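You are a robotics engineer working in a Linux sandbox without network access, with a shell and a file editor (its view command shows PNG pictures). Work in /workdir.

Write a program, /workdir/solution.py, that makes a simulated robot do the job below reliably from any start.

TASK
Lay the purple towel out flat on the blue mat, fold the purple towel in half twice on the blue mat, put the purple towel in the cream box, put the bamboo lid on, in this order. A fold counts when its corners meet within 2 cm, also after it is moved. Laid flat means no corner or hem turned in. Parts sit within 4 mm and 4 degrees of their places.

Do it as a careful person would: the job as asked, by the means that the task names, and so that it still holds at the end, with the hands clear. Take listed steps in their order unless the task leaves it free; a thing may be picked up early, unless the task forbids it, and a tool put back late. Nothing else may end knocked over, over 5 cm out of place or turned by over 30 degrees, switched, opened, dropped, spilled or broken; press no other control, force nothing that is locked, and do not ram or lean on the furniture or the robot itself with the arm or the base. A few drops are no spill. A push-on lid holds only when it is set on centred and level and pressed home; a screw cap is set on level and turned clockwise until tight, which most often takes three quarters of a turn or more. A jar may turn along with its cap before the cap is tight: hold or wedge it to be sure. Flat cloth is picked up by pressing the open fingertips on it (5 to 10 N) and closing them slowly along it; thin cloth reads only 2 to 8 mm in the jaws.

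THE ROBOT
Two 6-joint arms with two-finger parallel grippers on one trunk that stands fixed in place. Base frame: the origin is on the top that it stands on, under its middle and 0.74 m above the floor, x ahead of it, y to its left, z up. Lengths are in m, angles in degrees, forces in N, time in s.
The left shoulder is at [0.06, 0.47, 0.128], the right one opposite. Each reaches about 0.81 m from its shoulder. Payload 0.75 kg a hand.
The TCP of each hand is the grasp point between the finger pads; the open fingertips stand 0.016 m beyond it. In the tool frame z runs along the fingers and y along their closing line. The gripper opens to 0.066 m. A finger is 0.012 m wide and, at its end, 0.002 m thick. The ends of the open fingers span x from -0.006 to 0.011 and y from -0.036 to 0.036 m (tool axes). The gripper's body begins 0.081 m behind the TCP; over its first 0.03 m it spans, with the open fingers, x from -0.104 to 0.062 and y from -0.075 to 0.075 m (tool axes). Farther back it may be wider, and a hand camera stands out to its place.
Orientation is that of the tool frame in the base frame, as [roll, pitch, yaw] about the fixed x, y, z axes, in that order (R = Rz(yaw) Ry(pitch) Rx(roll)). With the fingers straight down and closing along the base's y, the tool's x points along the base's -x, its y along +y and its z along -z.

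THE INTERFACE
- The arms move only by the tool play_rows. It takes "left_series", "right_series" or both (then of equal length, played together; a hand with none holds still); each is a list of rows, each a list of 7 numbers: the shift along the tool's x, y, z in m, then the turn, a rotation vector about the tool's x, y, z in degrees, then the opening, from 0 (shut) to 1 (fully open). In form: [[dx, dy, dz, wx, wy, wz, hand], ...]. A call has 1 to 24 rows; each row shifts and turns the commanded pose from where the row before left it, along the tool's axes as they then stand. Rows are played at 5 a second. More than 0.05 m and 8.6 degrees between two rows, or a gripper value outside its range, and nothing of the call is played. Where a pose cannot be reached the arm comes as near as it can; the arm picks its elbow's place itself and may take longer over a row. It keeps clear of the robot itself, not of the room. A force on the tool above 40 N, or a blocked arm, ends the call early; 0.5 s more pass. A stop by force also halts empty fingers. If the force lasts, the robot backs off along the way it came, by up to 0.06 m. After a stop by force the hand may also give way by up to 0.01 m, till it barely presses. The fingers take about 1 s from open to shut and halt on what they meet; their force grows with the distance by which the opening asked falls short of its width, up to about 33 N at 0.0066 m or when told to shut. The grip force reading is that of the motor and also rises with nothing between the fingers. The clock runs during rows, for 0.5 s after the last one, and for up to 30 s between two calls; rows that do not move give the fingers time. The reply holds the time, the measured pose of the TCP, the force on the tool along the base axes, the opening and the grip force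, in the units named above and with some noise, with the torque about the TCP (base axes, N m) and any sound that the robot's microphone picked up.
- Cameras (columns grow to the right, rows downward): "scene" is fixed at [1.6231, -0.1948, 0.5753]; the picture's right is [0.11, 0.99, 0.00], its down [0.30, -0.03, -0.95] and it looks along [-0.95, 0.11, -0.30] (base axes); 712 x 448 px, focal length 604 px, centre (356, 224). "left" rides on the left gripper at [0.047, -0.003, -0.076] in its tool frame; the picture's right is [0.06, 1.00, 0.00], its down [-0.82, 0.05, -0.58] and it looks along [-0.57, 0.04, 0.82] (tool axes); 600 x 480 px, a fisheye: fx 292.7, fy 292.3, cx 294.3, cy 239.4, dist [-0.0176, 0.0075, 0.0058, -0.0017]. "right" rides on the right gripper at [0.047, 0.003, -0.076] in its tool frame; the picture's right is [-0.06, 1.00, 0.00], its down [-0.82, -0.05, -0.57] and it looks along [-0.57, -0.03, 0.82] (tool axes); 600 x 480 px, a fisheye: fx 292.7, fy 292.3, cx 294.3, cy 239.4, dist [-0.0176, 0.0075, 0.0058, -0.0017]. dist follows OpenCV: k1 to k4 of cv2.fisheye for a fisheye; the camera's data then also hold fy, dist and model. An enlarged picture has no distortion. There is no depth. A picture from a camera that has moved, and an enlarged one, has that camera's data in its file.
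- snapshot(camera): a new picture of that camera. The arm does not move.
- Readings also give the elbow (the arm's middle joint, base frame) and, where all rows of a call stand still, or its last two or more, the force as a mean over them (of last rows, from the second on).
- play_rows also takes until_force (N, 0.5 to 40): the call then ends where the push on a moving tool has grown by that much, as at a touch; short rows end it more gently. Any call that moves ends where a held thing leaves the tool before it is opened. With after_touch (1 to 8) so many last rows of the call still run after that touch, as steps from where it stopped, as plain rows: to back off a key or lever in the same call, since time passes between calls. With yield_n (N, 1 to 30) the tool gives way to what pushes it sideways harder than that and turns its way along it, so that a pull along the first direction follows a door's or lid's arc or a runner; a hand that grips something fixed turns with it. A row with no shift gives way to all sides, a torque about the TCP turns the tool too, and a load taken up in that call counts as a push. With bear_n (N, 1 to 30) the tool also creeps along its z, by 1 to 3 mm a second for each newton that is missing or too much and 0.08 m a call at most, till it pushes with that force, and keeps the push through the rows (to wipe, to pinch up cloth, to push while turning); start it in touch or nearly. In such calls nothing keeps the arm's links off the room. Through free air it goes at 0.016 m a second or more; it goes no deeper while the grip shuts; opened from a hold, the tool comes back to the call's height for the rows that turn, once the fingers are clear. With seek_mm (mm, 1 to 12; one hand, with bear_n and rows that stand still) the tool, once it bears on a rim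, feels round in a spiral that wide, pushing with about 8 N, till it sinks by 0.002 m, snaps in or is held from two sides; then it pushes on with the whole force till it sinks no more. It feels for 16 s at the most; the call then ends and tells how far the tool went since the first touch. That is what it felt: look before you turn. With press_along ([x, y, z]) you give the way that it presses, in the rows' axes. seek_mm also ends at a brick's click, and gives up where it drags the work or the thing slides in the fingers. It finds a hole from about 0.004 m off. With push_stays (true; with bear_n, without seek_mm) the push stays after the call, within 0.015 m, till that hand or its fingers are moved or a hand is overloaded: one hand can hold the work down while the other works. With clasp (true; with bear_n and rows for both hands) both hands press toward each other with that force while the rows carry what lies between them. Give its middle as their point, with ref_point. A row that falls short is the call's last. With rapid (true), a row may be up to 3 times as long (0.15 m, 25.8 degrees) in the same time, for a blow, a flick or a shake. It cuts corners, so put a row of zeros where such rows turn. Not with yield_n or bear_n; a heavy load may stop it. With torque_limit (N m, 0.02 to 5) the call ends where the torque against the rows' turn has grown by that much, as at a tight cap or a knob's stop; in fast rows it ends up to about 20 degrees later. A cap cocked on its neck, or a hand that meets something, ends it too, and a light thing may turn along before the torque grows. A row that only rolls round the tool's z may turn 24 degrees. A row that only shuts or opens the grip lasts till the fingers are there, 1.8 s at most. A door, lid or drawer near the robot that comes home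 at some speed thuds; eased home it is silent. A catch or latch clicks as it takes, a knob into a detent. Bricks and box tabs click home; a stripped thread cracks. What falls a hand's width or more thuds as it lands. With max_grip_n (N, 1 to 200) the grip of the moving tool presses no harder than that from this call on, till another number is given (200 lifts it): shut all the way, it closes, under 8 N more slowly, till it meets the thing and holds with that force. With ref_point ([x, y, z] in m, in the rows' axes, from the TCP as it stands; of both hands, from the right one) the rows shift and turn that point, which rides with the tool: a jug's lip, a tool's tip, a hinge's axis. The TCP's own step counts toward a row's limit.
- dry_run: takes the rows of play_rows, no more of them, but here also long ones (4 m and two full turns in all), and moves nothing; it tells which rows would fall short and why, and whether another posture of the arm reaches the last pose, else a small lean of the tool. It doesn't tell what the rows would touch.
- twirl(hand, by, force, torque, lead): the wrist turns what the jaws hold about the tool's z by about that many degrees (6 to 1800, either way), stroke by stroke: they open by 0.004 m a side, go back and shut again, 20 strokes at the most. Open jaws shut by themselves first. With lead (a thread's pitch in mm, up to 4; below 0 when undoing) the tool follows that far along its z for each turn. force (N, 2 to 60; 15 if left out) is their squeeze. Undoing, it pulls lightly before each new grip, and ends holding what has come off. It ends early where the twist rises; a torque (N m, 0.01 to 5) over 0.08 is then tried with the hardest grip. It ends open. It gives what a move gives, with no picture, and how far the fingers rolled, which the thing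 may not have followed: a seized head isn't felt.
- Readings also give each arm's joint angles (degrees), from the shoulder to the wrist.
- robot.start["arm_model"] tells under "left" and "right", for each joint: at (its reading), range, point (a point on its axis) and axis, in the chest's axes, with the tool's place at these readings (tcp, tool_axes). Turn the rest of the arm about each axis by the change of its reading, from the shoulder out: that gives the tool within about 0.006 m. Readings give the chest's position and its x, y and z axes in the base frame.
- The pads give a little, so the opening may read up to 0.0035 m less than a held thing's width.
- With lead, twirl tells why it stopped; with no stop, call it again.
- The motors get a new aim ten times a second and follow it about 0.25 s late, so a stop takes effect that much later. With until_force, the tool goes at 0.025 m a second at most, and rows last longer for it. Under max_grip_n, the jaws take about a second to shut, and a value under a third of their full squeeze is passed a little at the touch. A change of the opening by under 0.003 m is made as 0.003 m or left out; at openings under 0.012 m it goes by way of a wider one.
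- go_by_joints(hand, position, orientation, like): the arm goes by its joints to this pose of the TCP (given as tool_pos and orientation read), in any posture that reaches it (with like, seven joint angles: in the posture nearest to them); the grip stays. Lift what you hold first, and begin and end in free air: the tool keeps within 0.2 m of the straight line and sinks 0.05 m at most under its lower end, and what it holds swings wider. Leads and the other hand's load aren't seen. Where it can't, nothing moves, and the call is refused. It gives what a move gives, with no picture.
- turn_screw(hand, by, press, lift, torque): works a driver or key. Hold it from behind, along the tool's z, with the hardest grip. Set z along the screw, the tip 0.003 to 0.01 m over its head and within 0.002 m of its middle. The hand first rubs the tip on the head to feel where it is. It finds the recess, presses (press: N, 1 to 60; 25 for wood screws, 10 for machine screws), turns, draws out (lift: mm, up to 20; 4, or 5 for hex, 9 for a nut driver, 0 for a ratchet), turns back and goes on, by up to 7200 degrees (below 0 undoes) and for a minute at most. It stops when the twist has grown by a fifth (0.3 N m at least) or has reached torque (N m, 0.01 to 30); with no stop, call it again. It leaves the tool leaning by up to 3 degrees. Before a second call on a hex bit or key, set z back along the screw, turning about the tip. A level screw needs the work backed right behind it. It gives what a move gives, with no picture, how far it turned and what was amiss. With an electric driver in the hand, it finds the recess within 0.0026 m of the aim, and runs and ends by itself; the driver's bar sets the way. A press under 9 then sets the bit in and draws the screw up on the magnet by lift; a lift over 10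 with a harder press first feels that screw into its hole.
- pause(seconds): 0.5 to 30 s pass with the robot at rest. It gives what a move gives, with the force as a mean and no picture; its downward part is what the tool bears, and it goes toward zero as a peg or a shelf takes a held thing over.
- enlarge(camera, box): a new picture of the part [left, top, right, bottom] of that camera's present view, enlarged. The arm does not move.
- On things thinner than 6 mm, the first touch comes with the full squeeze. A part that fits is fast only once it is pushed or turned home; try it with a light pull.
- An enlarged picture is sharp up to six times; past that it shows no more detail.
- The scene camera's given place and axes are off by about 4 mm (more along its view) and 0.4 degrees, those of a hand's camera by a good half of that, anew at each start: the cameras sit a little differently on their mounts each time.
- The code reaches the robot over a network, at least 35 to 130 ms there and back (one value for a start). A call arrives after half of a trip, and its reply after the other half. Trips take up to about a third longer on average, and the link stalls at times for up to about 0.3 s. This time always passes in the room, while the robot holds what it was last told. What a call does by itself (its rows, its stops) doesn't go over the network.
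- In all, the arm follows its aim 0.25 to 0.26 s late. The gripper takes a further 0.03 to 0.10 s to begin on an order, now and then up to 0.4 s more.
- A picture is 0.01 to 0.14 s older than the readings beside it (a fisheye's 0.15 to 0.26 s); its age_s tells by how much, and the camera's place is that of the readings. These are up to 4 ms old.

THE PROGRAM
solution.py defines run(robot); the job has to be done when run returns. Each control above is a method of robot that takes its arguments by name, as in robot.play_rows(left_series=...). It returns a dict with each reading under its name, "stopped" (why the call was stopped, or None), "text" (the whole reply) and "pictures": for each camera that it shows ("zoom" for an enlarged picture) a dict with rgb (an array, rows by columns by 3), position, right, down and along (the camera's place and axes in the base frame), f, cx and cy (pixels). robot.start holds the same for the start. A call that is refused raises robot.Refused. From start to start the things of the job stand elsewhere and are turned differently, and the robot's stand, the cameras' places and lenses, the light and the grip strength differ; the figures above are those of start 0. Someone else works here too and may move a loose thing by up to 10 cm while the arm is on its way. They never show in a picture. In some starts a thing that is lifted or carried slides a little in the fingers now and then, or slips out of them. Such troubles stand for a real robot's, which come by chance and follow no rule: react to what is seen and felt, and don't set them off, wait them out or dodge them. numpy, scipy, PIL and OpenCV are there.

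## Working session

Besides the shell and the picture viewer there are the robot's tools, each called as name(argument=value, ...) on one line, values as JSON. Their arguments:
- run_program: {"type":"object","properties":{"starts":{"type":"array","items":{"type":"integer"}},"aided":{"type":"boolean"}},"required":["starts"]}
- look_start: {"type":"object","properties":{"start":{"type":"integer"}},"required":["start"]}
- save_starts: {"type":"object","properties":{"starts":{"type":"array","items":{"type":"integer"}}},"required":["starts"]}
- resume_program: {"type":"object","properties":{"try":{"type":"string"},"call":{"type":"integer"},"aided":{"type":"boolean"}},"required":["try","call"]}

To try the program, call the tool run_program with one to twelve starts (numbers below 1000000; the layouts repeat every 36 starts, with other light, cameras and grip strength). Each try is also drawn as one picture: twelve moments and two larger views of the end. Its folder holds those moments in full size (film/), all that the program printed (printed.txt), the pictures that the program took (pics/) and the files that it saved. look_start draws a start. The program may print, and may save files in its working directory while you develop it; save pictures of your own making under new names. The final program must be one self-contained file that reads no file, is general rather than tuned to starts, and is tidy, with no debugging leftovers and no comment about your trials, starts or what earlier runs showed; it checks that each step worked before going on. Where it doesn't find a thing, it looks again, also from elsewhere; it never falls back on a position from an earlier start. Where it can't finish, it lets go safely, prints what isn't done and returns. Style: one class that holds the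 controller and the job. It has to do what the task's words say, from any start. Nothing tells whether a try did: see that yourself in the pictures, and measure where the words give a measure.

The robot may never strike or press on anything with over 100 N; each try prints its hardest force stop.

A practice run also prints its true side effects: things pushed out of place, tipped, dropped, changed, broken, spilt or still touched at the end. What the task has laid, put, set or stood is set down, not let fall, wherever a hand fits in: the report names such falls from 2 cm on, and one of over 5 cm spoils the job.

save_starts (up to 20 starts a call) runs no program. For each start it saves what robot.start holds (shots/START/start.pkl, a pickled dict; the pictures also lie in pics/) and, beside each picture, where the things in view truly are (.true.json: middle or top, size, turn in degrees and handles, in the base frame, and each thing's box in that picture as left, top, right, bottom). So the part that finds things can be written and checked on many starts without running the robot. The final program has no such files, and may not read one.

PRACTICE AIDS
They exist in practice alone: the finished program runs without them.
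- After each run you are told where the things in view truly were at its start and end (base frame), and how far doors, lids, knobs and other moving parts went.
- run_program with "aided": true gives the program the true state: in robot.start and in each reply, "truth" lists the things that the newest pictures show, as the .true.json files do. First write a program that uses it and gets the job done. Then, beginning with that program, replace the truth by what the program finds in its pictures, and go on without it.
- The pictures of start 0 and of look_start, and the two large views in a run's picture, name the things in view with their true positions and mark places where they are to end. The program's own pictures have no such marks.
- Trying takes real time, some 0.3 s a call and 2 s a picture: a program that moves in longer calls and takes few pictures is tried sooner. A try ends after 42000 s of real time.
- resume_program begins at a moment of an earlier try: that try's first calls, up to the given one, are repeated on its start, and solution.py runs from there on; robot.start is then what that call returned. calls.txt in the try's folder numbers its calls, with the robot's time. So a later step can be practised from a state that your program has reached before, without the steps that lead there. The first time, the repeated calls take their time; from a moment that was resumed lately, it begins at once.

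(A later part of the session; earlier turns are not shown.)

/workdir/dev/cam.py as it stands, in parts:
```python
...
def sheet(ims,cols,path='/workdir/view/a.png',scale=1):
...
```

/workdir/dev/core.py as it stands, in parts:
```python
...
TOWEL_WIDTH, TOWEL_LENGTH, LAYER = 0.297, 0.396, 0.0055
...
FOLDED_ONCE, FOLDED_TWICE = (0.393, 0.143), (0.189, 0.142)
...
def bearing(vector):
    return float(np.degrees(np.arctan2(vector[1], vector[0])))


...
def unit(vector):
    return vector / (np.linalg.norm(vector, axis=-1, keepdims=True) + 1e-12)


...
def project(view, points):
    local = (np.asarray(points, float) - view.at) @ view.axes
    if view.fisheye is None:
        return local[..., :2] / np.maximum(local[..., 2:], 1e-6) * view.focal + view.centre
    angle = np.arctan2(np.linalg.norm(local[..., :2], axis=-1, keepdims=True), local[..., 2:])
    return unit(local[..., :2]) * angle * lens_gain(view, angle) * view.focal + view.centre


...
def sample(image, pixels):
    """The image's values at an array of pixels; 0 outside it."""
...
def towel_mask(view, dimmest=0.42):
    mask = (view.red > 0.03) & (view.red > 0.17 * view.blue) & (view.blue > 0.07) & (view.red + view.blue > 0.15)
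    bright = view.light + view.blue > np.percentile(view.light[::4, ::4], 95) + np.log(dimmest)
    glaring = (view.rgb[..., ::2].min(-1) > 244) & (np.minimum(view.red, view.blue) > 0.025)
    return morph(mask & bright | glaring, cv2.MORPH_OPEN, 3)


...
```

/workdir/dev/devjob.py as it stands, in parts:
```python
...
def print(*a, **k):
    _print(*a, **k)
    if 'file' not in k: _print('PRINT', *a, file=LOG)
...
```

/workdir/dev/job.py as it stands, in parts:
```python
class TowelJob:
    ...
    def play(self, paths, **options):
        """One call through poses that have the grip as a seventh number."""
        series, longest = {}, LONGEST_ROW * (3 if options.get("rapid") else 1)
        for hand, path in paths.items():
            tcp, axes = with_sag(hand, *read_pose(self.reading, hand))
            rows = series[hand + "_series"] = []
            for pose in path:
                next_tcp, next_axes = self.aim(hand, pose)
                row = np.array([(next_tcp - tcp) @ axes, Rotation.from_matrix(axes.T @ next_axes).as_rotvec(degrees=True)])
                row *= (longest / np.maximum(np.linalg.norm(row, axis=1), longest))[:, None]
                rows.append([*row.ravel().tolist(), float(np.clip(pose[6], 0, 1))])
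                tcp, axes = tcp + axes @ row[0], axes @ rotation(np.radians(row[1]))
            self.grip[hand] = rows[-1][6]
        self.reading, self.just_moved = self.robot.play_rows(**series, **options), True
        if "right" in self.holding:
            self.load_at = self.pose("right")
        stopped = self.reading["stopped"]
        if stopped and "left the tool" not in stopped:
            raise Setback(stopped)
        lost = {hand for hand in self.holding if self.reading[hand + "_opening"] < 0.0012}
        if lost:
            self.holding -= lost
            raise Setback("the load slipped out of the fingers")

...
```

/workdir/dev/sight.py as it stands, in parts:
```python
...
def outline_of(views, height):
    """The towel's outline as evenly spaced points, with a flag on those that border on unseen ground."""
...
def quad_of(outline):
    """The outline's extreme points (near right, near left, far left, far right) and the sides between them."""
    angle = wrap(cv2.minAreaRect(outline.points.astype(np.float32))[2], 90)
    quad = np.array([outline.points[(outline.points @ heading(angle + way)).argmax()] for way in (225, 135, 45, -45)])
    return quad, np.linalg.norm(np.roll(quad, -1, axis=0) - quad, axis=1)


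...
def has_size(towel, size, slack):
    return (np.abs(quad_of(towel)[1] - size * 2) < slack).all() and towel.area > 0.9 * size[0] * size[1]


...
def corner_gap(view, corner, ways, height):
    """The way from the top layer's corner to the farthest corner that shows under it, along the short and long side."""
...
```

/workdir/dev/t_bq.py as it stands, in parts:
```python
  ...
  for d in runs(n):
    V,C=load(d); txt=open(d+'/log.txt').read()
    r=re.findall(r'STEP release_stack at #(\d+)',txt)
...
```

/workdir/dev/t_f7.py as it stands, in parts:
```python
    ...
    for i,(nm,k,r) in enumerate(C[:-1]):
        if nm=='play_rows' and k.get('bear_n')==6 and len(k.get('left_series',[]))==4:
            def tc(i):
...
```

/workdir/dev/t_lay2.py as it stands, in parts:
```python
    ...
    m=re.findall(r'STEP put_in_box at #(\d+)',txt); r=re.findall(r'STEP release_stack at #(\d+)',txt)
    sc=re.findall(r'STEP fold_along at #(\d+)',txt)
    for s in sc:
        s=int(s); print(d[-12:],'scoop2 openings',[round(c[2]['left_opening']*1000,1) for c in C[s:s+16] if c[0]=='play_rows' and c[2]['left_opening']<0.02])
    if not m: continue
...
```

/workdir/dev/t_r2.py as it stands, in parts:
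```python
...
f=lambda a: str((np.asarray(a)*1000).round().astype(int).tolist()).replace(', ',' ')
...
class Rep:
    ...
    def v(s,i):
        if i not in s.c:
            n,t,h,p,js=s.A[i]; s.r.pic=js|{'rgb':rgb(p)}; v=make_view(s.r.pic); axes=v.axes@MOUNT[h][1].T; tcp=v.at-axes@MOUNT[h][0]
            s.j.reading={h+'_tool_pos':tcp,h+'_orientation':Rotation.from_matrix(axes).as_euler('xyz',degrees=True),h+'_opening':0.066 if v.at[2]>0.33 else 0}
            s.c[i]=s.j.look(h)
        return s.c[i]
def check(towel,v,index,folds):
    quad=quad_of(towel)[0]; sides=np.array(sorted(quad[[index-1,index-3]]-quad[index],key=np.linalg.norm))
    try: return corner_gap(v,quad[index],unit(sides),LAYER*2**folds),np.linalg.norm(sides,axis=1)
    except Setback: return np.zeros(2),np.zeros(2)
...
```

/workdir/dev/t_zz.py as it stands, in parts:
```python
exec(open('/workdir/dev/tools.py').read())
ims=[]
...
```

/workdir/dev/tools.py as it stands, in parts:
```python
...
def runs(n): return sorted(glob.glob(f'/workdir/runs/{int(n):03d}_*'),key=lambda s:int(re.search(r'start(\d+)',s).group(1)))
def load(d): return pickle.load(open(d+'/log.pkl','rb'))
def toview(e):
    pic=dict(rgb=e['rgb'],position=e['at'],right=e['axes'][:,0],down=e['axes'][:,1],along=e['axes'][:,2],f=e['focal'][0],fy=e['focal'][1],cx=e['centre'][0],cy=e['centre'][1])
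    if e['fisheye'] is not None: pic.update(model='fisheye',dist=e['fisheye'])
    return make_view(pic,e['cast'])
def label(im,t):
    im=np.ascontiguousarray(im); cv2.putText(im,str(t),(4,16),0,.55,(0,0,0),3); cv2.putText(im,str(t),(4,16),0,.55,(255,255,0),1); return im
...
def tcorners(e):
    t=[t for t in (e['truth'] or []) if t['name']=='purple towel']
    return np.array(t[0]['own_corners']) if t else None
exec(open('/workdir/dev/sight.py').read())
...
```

View /workdir/view/a.png

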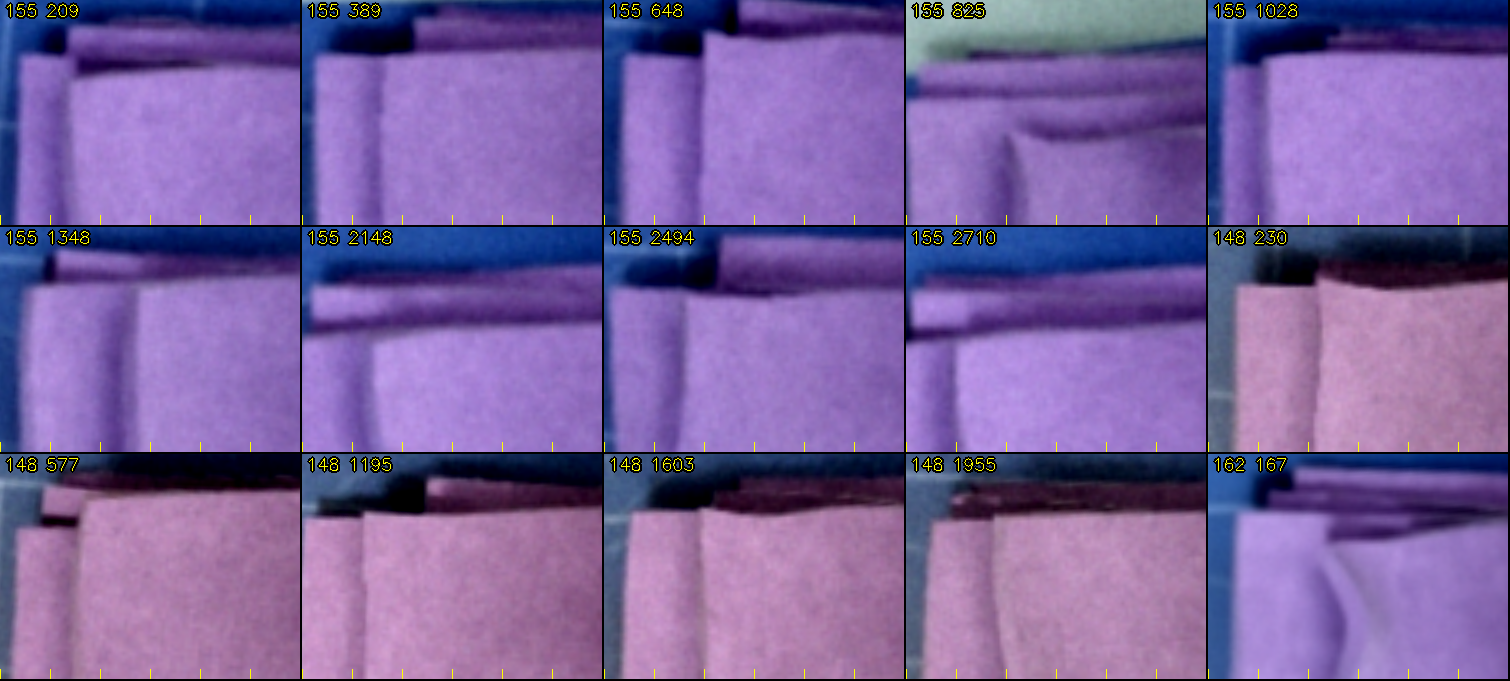

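```bash
cd /workdir/dev; cat > t_r3.py <<'EOF'
exec(open('/workdir/dev/t_r2.py').read().split("\nif __name__=='__main__':\n  ims")[0])
ims=[]
for name in sys.argv[1:]:
    d='/workdir/runs/'+name; P=Rep(d); A=P.A; s=name.split('start')[1]; z=lambda i:A[i][4]['position'][2]
    for i,(n,t,h,p,js) in enumerate(A[:-8]):
        if i>8 and h=='right' and z(i)>0.33 and A[i-1][2]=='left' and z(i-1)>0.33 and [a[2] for a in A[i+1:i+5]]==['left','right','left','left'] and 0.17<z(i+1)<0.24:
            tw=outline_of([P.v(i-1),P.v(i)],2*LAYER); q,sd=quad_of(tw)
            if not has_size(tw,FOLDED_ONCE,0.02): continue
            gl=check(tw,P.v(i+1),1,1)[0]; gr=check(tw,P.v(i+2),0,1)[0]
            along=unit(q[0]+q[3]-q[1]-q[2]); ends=tw.points[np.linalg.norm(tw.points-q[0],axis=1)<0.025]
            k=i+5
            while A[k][2]=='scene': k+=1
            t2=outline_of([P.v(k),P.v(k+1)],4*LAYER); q2=quad_of(t2)[0]
            print(s,f'{t:.0f}','sides',f(sd),'gl',f(gl),'gr',f(gr),'NR',f(q[0]),'NL',f(q[1]),'bear',round(bearing(along)),'endmax-NR',f((ends@along).max()-q[0]@along),'F2 NR-NR',f(q2[0]-q[0]),'L',f(quad_of(t2)[1][0]))
            ims.append(label(cv2.resize(P.v(i+4).rgb[100:480,60:540],(300,238),interpolation=cv2.INTER_AREA),f'{s} {t:.0f}'))
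sheet(ims,5)
EOF
python t_r3.py 120_start155 120_start148
```

```text
155 170 sides [396 143 389 136] gl [-7 11] gr [0 -12] NR [255 -161] NL [232 235] bear -87 endmax-NR 2 F2 NR-NR [-3 65] L 194
155 346 sides [396 139 387 136] gl [-5 6] gr [2 -6] NR [211 -119] NL [234 276] bear -94 endmax-NR 1 F2 NR-NR [3 22] L 200
155 604 sides [392 134 388 138] gl [3 -2] gr [0 -3] NR [228 -122] NL [228 269] bear -90 endmax-NR 3 F2 NR-NR [5 17] L 201
155 785 sides [397 143 387 136] gl [-5 12] gr [-3 -2] NR [209 -125] NL [255 269] bear -97 endmax-NR 1 F2 NR-NR [-9 58] L 189
155 989 sides [391 142 389 137] gl [-6 6] gr [1 -7] NR [238 -128] NL [234 263] bear -90 endmax-NR 4 F2 NR-NR [-2 29] L 198
155 1309 sides [391 134 384 137] gl [-4 2] gr [0 -2] NR [234 -121] NL [232 270] bear -89 endmax-NR 3 F2 NR-NR [-2 30] L 194
155 1744 sides [395 138 387 136] gl [-5 10] gr [0 -2] NR [245 -135] NL [241 259] bear -89 endmax-NR 1 F2 NR-NR [-6 44] L 192
155 2109 sides [393 143 387 136] gl [-5 9] gr [1 -5] NR [232 -128] NL [230 265] bear -90 endmax-NR 2 F2 NR-NR [-9 52] L 188
155 2456 sides [385 139 390 147] gl [-4 3] gr [12 -5] NR [231 -118] NL [239 267] bear -91 endmax-NR 9 F2 NR-NR [4 6] L 197
155 2670 sides [394 137 390 135] gl [-5 5] gr [2 -4] NR [226 -125] NL [237 269] bear -92 endmax-NR 1 F2 NR-NR [-8 42] L 185
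148 185 sides [394 137 387 137] gl [-2 2] gr [1 -5] NR [254 -123] NL [247 271] bear -89 endmax-NR 3 F2 NR-NR [-5 16] L 200
148 537 sides [392 137 389 138] gl [1 8] gr [3 -5] NR [239 -126] NL [238 266] bear -90 endmax-NR 3 F2 NR-NR [-1 34] L 190
148 1151 sides [397 137 386 139] gl [0 7] gr [-2 -5] NR [237 -124] NL [243 273] bear -91 endmax-NR 2 F2 NR-NR [-3 17] L 200
148 1558 sides [392 137 389 136] gl [1 9] gr [2 -4] NR [235 -131] NL [239 262] bear -91 endmax-NR 1 F2 NR-NR [-4 27] L 202
148 1914 sides [397 139 388 136] gl [0 6] gr [2 -2] NR [245 -149] NL [238 248] bear -89 endmax-NR 0 F2 NR-NR [-5 61] L 193
```

View /workdir/view/a.png

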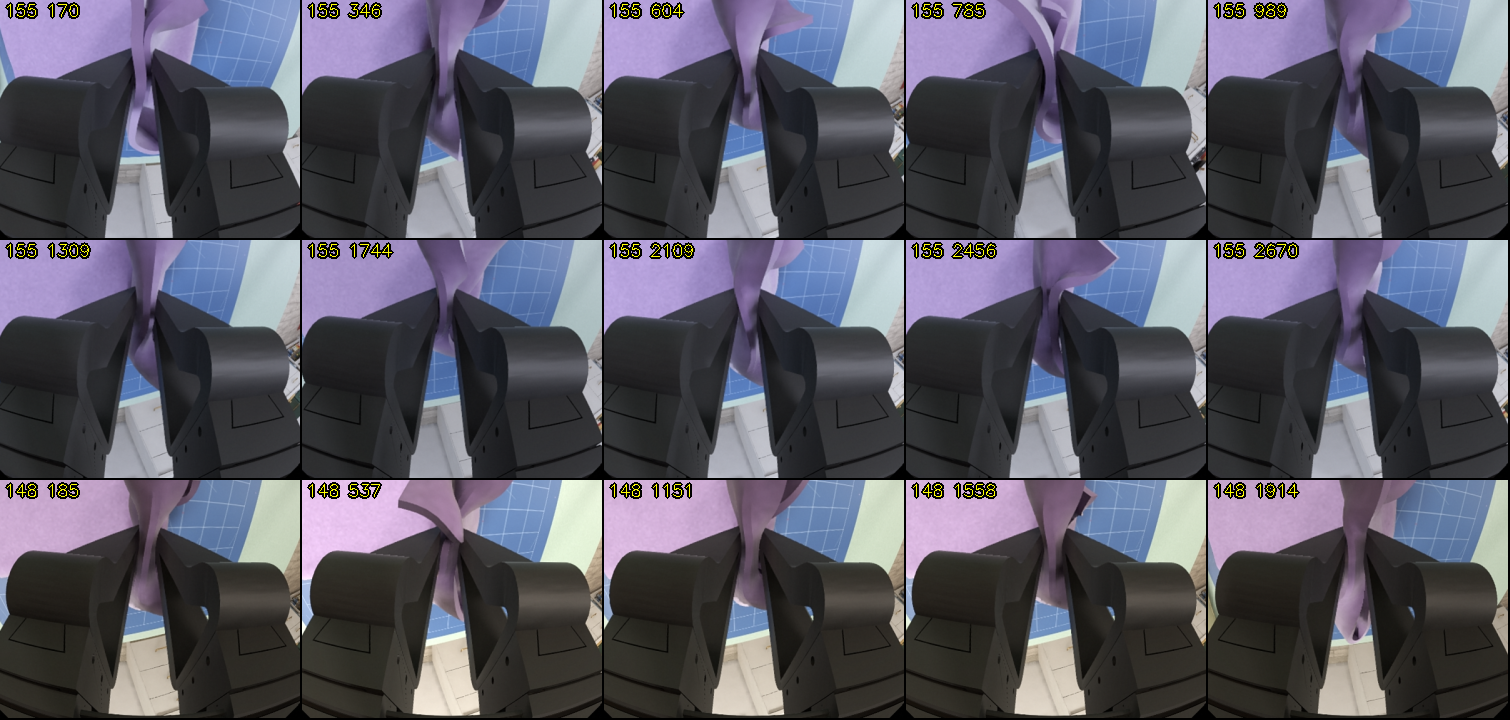

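```bash
cd /workdir/dev; cat > t_sl.py <<'EOF'
exec(open('/workdir/dev/tools.py').read())
f=lambda a: str((np.asarray(a)*1000).round().astype(int).tolist()).replace(', ',' ')
for n in sys.argv[1:]:
  for d in runs(n):
    V,C=load(d); txt=open(d+'/log.txt').read()
    for m in re.finditer(r'STEP fold_along at #(\d+)',txt):
        a=int(m.group(1)); b=int(re.search(r'STEP survey at #(\d+)',txt[m.end():]).group(1)); rows=[]
        for k in range(a,b):
            name,kw,rd=C[k]; t=[t for t in rd.get('truth') or [] if t['name']=='purple towel']
            if t and name=='play_rows': rows.append((k+1,kw,rd,np.array(t[0]['own_corners'])))
        order=np.argsort(rows[-1][3][:,2]); print(d[-12:], 'Ar0',f(rows[0][3][order[0],:2]), 'Br0-Ar0',f((rows[0][3][order[1]]-rows[0][3][order[0]])[:2]))
        for k,kw,rd,c in rows:
            c=c[order]
            if 'left_series' in kw and abs(c[2,1]-c[0,1])<0.05 and rd['left_opening']>0.02: print('   ',k,'bear' if 'bear_n' in kw else '    ','Ar',f(c[0,:2]-rows[0][3][order[0],:2]),'rel y',f(c[1:,1]-c[0,1]),'x',f(c[1:,0]-c[0,0]),'z',f(c[2:,2]))
EOF
python t_sl.py 116 118
```

```text
/116_start74 Ar0 [231 -42] Br0-Ar0 [-3 -10]
    135      Ar [-1 3] rel y [-10 -11 -7] x [-5 7 2] z [14 24]
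    136      Ar [-1 3] rel y [-10 -11 -7] x [-5 7 2] z [14 24]
    137      Ar [-1 3] rel y [-10 -11 -7] x [-5 7 2] z [14 24]
    138 bear Ar [-4 45] rel y [-10 -11 -6] x [-4 7 2] z [14 25]
    139      Ar [-5 52] rel y [-10 -11 -6] x [-4 7 2] z [14 24]
/116_start81 Ar0 [228 -45] Br0-Ar0 [3 -9]
    120      Ar [0 0] rel y [-8 -3 1] x [1 8 10] z [15 23]
    121      Ar [0 0] rel y [-8 -3 1] x [1 8 10] z [15 23]
    122      Ar [0 0] rel y [-8 -3 1] x [1 8 10] z [15 23]
    123 bear Ar [-2 22] rel y [-8 -3 1] x [1 8 10] z [15 24]
    124      Ar [-3 31] rel y [-9 -4 0] x [1 8 10] z [15 24]
/116_start88 Ar0 [236 -37] Br0-Ar0 [5 -8]
    160      Ar [-1 3] rel y [-8 -9 -1] x [4 17 12] z [27 35]
    161      Ar [-1 3] rel y [-8 -11 -5] x [3 14 11] z [14 24]
    162      Ar [-1 3] rel y [-8 -11 -5] x [3 14 11] z [14 24]
    163 bear Ar [-5 42] rel y [-8 -11 -4] x [2 13 10] z [14 25]
    164      Ar [-7 50] rel y [-8 -11 -5] x [3 13 10] z [14 25]
/116_start95 Ar0 [229 -128] Br0-Ar0 [2 -7]
    153      Ar [-1 5] rel y [-7 -11 -2] x [-1 13 8] z [29 37]
    154      Ar [-1 5] rel y [-7 -13 -7] x [-1 10 6] z [14 24]
    155      Ar [-1 5] rel y [-7 -13 -7] x [-1 10 6] z [14 24]
    156 bear Ar [-4 19] rel y [-7 -14 -6] x [-1 10 6] z [14 25]
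    157      Ar [-5 20] rel y [-6 -13 -6] x [-1 10 6] z [14 25]
116_start102 Ar0 [225 -37] Br0-Ar0 [-2 -11]
    113      Ar [-1 5] rel y [-11 -10 13] x [-2 16 24] z [22 23]
    114      Ar [-1 5] rel y [-11 -11 11] x [-2 16 24] z [18 21]
    115      Ar [-1 5] rel y [-11 -11 10] x [-2 16 26] z [18 23]
    116 bear Ar [-3 41] rel y [-12 -11 10] x [-2 16 27] z [18 25]
    117      Ar [-5 48] rel y [-12 -11 8] x [-1 17 25] z [18 21]
116_start109 Ar0 [201 -49] Br0-Ar0 [0 -11]
    136      Ar [-1 3] rel y [-10 -13 -9] x [-2 4 3] z [13 24]
    137      Ar [-1 3] rel y [-10 -13 -9] x [-2 4 3] z [13 24]
    138      Ar [-1 3] rel y [-10 -13 -9] x [-2 4 3] z [13 24]
    139 bear Ar [-4 51] rel y [-10 -13 -9] x [-1 4 3] z [13 25]
    140      Ar [-5 58] rel y [-11 -13 -9] x [-1 4 3] z [13 24]
/118_start75 Ar0 [189 -117] Br0-Ar0 [-1 -5]
    113      Ar [-1 7] rel y [-5 4 9] x [-2 14 9] z [48 45]
    114      Ar [-1 7] rel y [-5 -13 0] x [-2 10 5] z [18 24]
    115      Ar [-1 7] rel y [-5 -13 0] x [-2 10 5] z [18 24]
    116 bear Ar [-5 27] rel y [-5 -13 0] x [-2 10 6] z [18 25]
    117      Ar [-7 34] rel y [-5 -13 0] x [-2 9 5] z [18 24]
/118_start82 Ar0 [183 -65] Br0-Ar0 [3 -9]
    123      Ar [-1 5] rel y [-8 -3 4] x [2 13 10] z [37 40]
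    124      Ar [-1 5] rel y [-8 -9 -2] x [1 9 7] z [14 22]
    125      Ar [-1 5] rel y [-8 -9 -2] x [1 9 7] z [14 22]
    126 bear Ar [-6 42] rel y [-8 -10 -2] x [2 10 8] z [14 22]
    127      Ar [-8 47] rel y [-8 -10 -1] x [2 9 7] z [14 22]
/118_start89 Ar0 [241 -130] Br0-Ar0 [1 -7]
    149      Ar [-1 3] rel y [-6 3 13] x [0 14 12] z [47 51]
    150      Ar [-1 3] rel y [-6 -12 -3] x [-1 10 9] z [14 26]
    151      Ar [-1 3] rel y [-6 -12 -3] x [-1 10 9] z [14 26]
    152 bear Ar [-3 40] rel y [-7 -13 -3] x [0 11 9] z [14 26]
    153      Ar [-4 48] rel y [-7 -13 -4] x [-1 10 9] z [14 26]
/118_start96 Ar0 [236 -38] Br0-Ar0 [2 -3]
    124      Ar [-1 5] rel y [-3 -4 9] x [0 6 9] z [24 30]
    125      Ar [-2 5] rel y [-3 -5 7] x [0 5 9] z [16 26]
    126      Ar [-2 5] rel y [-3 -5 7] x [0 5 8] z [16 26]
    127 bear Ar [-5 28] rel y [-3 -5 8] x [0 4 8] z [16 27]
    128      Ar [-6 35] rel y [-3 -5 8] x [0 3 7] z [16 26]
118_start103 Ar0 [223 -77] Br0-Ar0 [1 -8]
    119      Ar [-2 4] rel y [-7 -6 4] x [0 11 8] z [15 23]
    120      Ar [-2 4] rel y [-7 -6 4] x [0 11 8] z [15 23]
    121      Ar [-2 4] rel y [-7 -6 4] x [0 11 8] z [15 23]
    122 bear Ar [-5 24] rel y [-7 -6 5] x [0 11 8] z [15 24]
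    123      Ar [-5 31] rel y [-7 -6 5] x [-1 10 7] z [15 23]
118_start106 Ar0 [225 -129] Br0-Ar0 [7 -10]
    134      Ar [-1 3] rel y [-9 -2 8] x [4 5 8] z [33 43]
    135      Ar [-1 3] rel y [-9 -6 -1] x [3 1 5] z [15 25]
    136      Ar [-1 3] rel y [-9 -6 -1] x [3 1 5] z [15 25]
    137 bear Ar [-5 16] rel y [-10 -6 -1] x [3 1 5] z [15 26]
    138      Ar [-7 22] rel y [-10 -6 -1] x [3 2 5] z [15 25]
```

```bash
cd /workdir/dev; cat > t_ib.py <<'EOF'
"""Collect the in-box views that have a true result."""
exec(open('/workdir/dev/t_r2.py').read().split("\nif __name__=='__main__':\n  ims")[0])
out=[]
TRUE={74:21,81:9,88:25,95:17,109:28,75:17,82:15,89:24,96:21,103:19,106:15,110:27,117:15,124:16,131:19,162:15,169:12}
for n in (116,118):
  for d in runs(n):
    V,C=load(d); txt=open(d+'/log.txt').read(); s=int(d.split('start')[1])
    r=re.findall(r'STEP release_stack at #(\d+)',txt)
    if not r: continue
    b=int(r[0]); post=[v for v in V if v['call']>b and v['name']=='right' and v['step'] in ('find_box','put_in_box') and v['call']<b+16]
    e=[v for v in post if v['step']=='put_in_box']; far=toview(post[0])
    out.append((s,TRUE[s],outline_of([far],0.026),far,toview(e[0]) if e else None))
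for s in (110,117,124,131):
    P=Rep(f'/workdir/runs/098_start{s}'); A=P.A; z=lambda i:A[i][4]['position'][2]; last=None
    for i,(n,t,h,p,js) in enumerate(A[:-3]):
        if i>20 and h=='right' and z(i)>0.33 and js['position'][1]<-0.1 and A[i-1][2]=='scene' and A[i+1][2]=='scene' and A[i+2][2]=='right' and 0.18<z(i+2)<0.24:
            tw=outline_of([P.v(i)],0.026)
            if tw is not None and tw.points[:,1].mean()<-0.12 and last is None: last=(s,TRUE[s],tw,P.v(i),P.v(i+2))
    if last: out.append(last)
for s,tr_ in ((155,(-33,27)),(148,(-32,34)),(162,(15,)),(169,(12,))):
    for k,(tag,t,tw,vs,u) in enumerate([e for e in pickle.load(open(f'/tmp/r2_{s}.pkl','rb')) if e[0]=='BOX']): out.append((s,tr_[k],tw,vs[0],u))
pickle.dump(out,open('/tmp/ib.pkl','wb'))
EOF
python t_ib.py; cat > t_ic.py <<'EOF'
exec(open('/workdir/dev/tools.py').read())
ims=[]
for s,true,tw,far,u in sorted(pickle.load(open('/tmp/ib.pkl','rb')),key=lambda e:abs(e[1])):
    u=u or far; q=quad_of(tw)[0]; w=unit(np.array(sorted(q[[2,0]]-q[3],key=np.linalg.norm)))
    a,b=np.meshgrid(np.arange(-0.03,0.09,0.00045),np.arange(-0.02,0.115,0.00045))
    P=q[3]+a[...,None]*w[1]+b[...,None]*w[0]
    im=sample(u.rgb,project(u,np.dstack([P,np.full(P.shape[:2],0.022)]))).astype(np.float32)
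    im=np.clip(im*190/np.median(im[100:200,120:220].max(-1)),0,255); im=np.clip((im-140)*1.4+140,0,255).astype(np.uint8)
    ims.append(label(im,f'{s}: {true}'))
sheet(ims,6)
EOF
python t_ic.py
```

```text
(no output)
```

View /workdir/view/a.png

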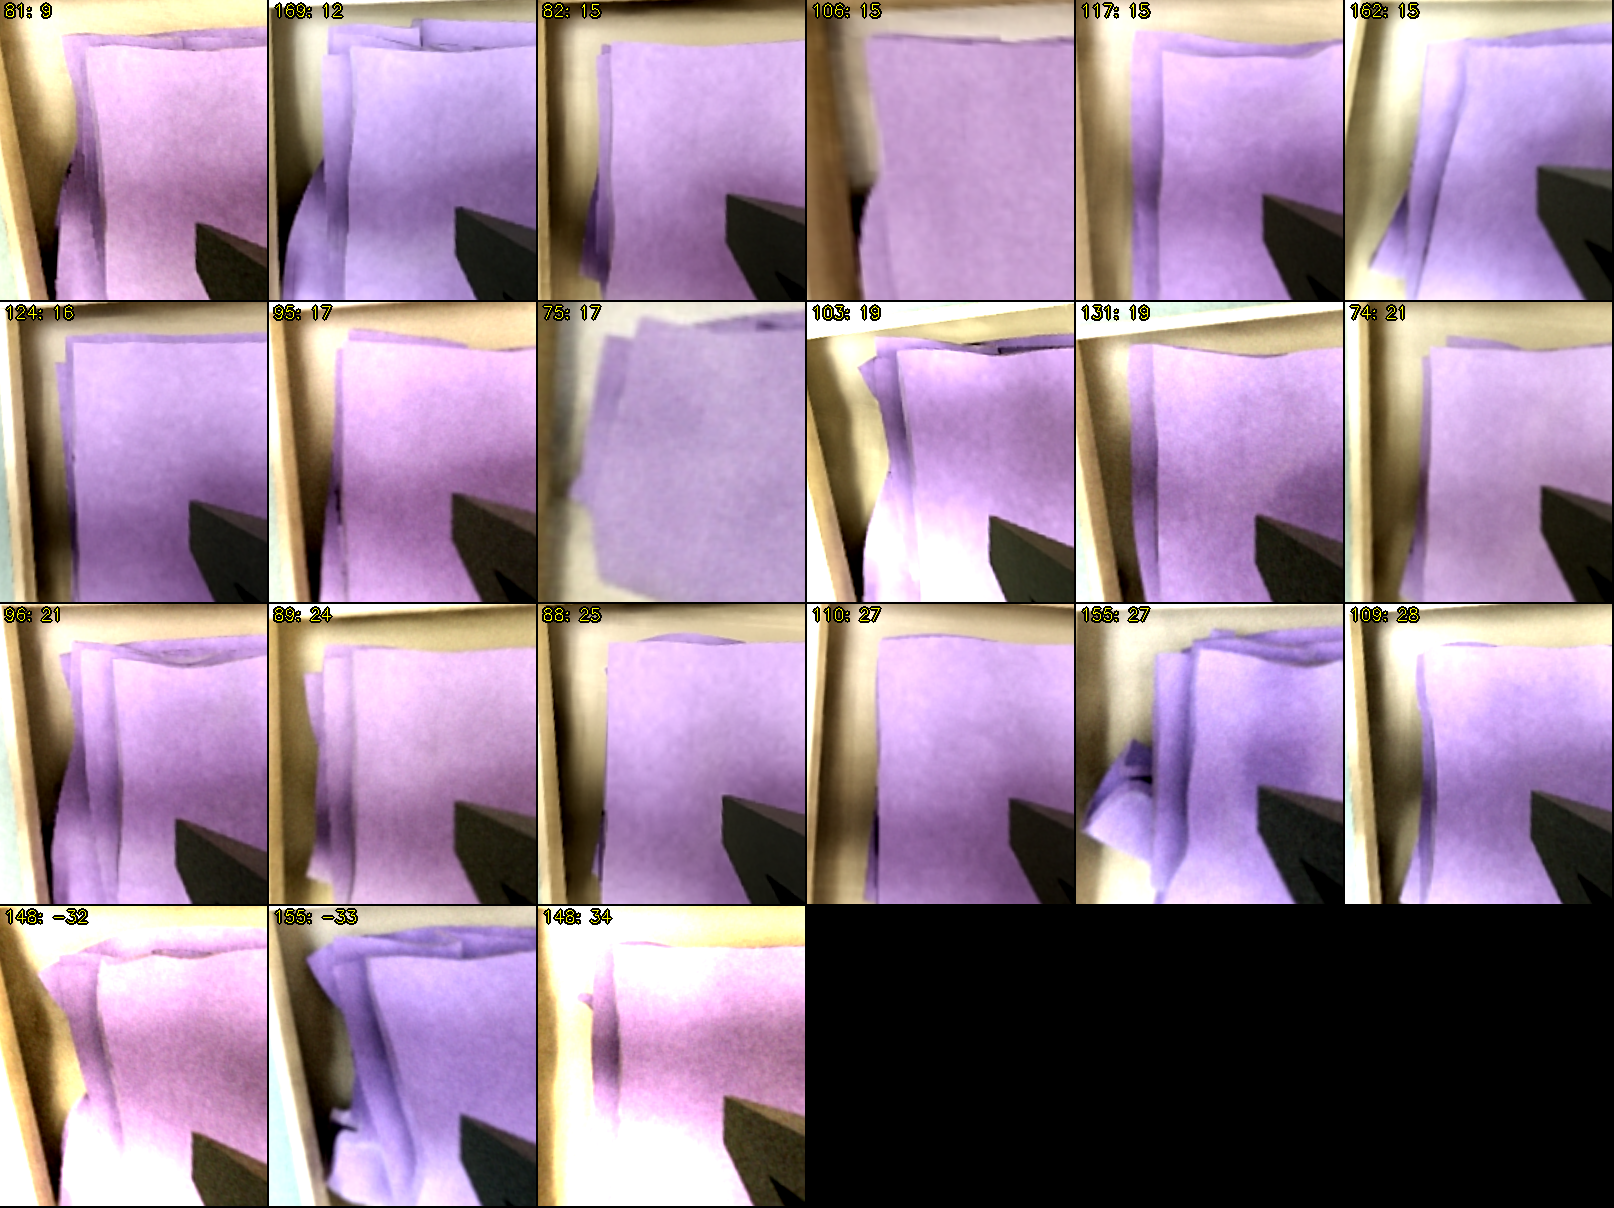

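```bash
cd /workdir/dev; cat > t_id.py <<'EOF'
exec(open('/workdir/dev/tools.py').read())
f=lambda a: str((np.asarray(a)*1000).round(1).tolist()).replace(', ',' ')
def profiles(view,corner,ways,height,dim=0.25):
    span=np.arange(-0.025,0.11,0.0005)
    grid=np.stack(np.meshgrid(span,span,indexing='ij'),-1)
    spots=np.dstack([corner+grid@ways,np.full(grid.shape[:2],height)])
    mask=cv2.GaussianBlur(sample(towel_mask(view,dim),project(view,spots)),(0,0),1.5)>0.5
    tip=np.unravel_index(np.where(mask,grid.sum(-1),1).argmin(),mask.shape)
    return [span[mask[tip[0]:].argmax(1)],span[mask[:,tip[1]:].argmax(0)]],mask,tip
ims=[]
for s,true,tw,far,u in sorted(pickle.load(open('/tmp/ib.pkl','rb')),key=lambda e:abs(e[1])):
    close=u is not None; u=u or far; q=quad_of(tw)[0]; w=unit(np.array(sorted(q[[2,0]]-q[3],key=np.linalg.norm)))
    (end,side),mask,tip=profiles(u,q[3],w,0.022); r=[]
    for p,los,his in ((end,(6,),(80,100)),(side,(4,8),(120,160))):
        for lo in los:
            for hi in his:
                pp=p[lo:hi]; r.append((np.linspace(pp[:3].mean(),pp[-6:].mean(),len(pp))-pp).max())
    g=corner_gap(u,q[3],w,0.022)
    print(s,true,'' if close else 'far','end',f(r[:2]),'side',f(r[2:]),'gap',f(g),f(np.linalg.norm(g)))
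    im=np.dstack([mask*200]*3).astype(np.uint8); cv2.circle(im,(int(tip[1]),int(tip[0])),3,(255,0,0),-1); ims.append(label(im,f'{s}: {true}'))
sheet(ims,6)
EOF
python t_id.py
```

```text
81 9  end [0.3 0.4] side [0.3 0.5 0.4 0.5] gap [3.3 14.4] 14.7
169 12  end [1.7 2.0] side [1.3 2.1 1.3 2.1] gap [7.8 14.6] 16.6
82 15  end [1.2 1.2] side [1.8 1.8 0.9 0.8] gap [-2.6 9.6] 10.0
106 15 far end [1.4 2.1] side [1.3 0.1 1.4 0.2] gap [-0.4 5.4] 5.4
117 15  end [1.1 1.3] side [1.0 0.5 1.1 0.7] gap [10.1 15.4] 18.4
162 15  end [0.3 0.4] side [0.6 0.7 0.4 0.6] gap [-2.8 18.2] 18.5
124 16  end [3.8 4.3] side [0.9 0.8 0.9 0.8] gap [-10.1 9.9] 14.1
95 17  end [3.8 4.0] side [2.0 0.9 1.9 0.7] gap [-6.6 6.6] 9.3
75 17 far end [1.0 1.0] side [5.5 5.7 6.1 6.3] gap [-7.5 11.6] 13.8
103 19  end [8.7 8.9] side [0.3 0.2 0.2 0.0] gap [-9.3 21.3] 23.3
131 19  end [1.3 1.2] side [1.0 0.5 1.0 0.5] gap [-1.2 15.0] 15.0
74 21  end [2.3 2.3] side [4.6 4.4 4.5 4.3] gap [-4.5 6.3] 7.7
96 21  end [4.7 4.5] side [0.1 0.3 0.4 0.4] gap [2.0 27.2] 27.3
89 24  end [7.5 8.4] side [1.1 0.4 1.0 0.4] gap [-10.9 23.7] 26.1
88 25  end [0.9 0.8] side [4.6 5.0 4.6 5.0] gap [-0.9 2.3] 2.5
110 27  end [1.0 1.2] side [3.2 3.1 3.1 3.1] gap [-2.8 4.0] 4.8
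155 27  end [7.2 0.9] side [6.3 7.0 6.5 7.3] gap [-4.4 19.1] 19.6
109 28  end [2.4 2.3] side [2.4 2.0 2.4 2.0] gap [-4.1 7.0] 8.1
148 -32  end [0.5 0.5] side [4.5 7.0 4.2 6.5] gap [-10.2 30.3] 31.9
155 -33  end [1.1 0.9] side [4.1 4.6 3.6 3.9] gap [-3.4 32.5] 32.6
148 34  end [7.7 7.8] side [1.6 1.4 1.4 1.1] gap [0.0 11.2] 11.2
```

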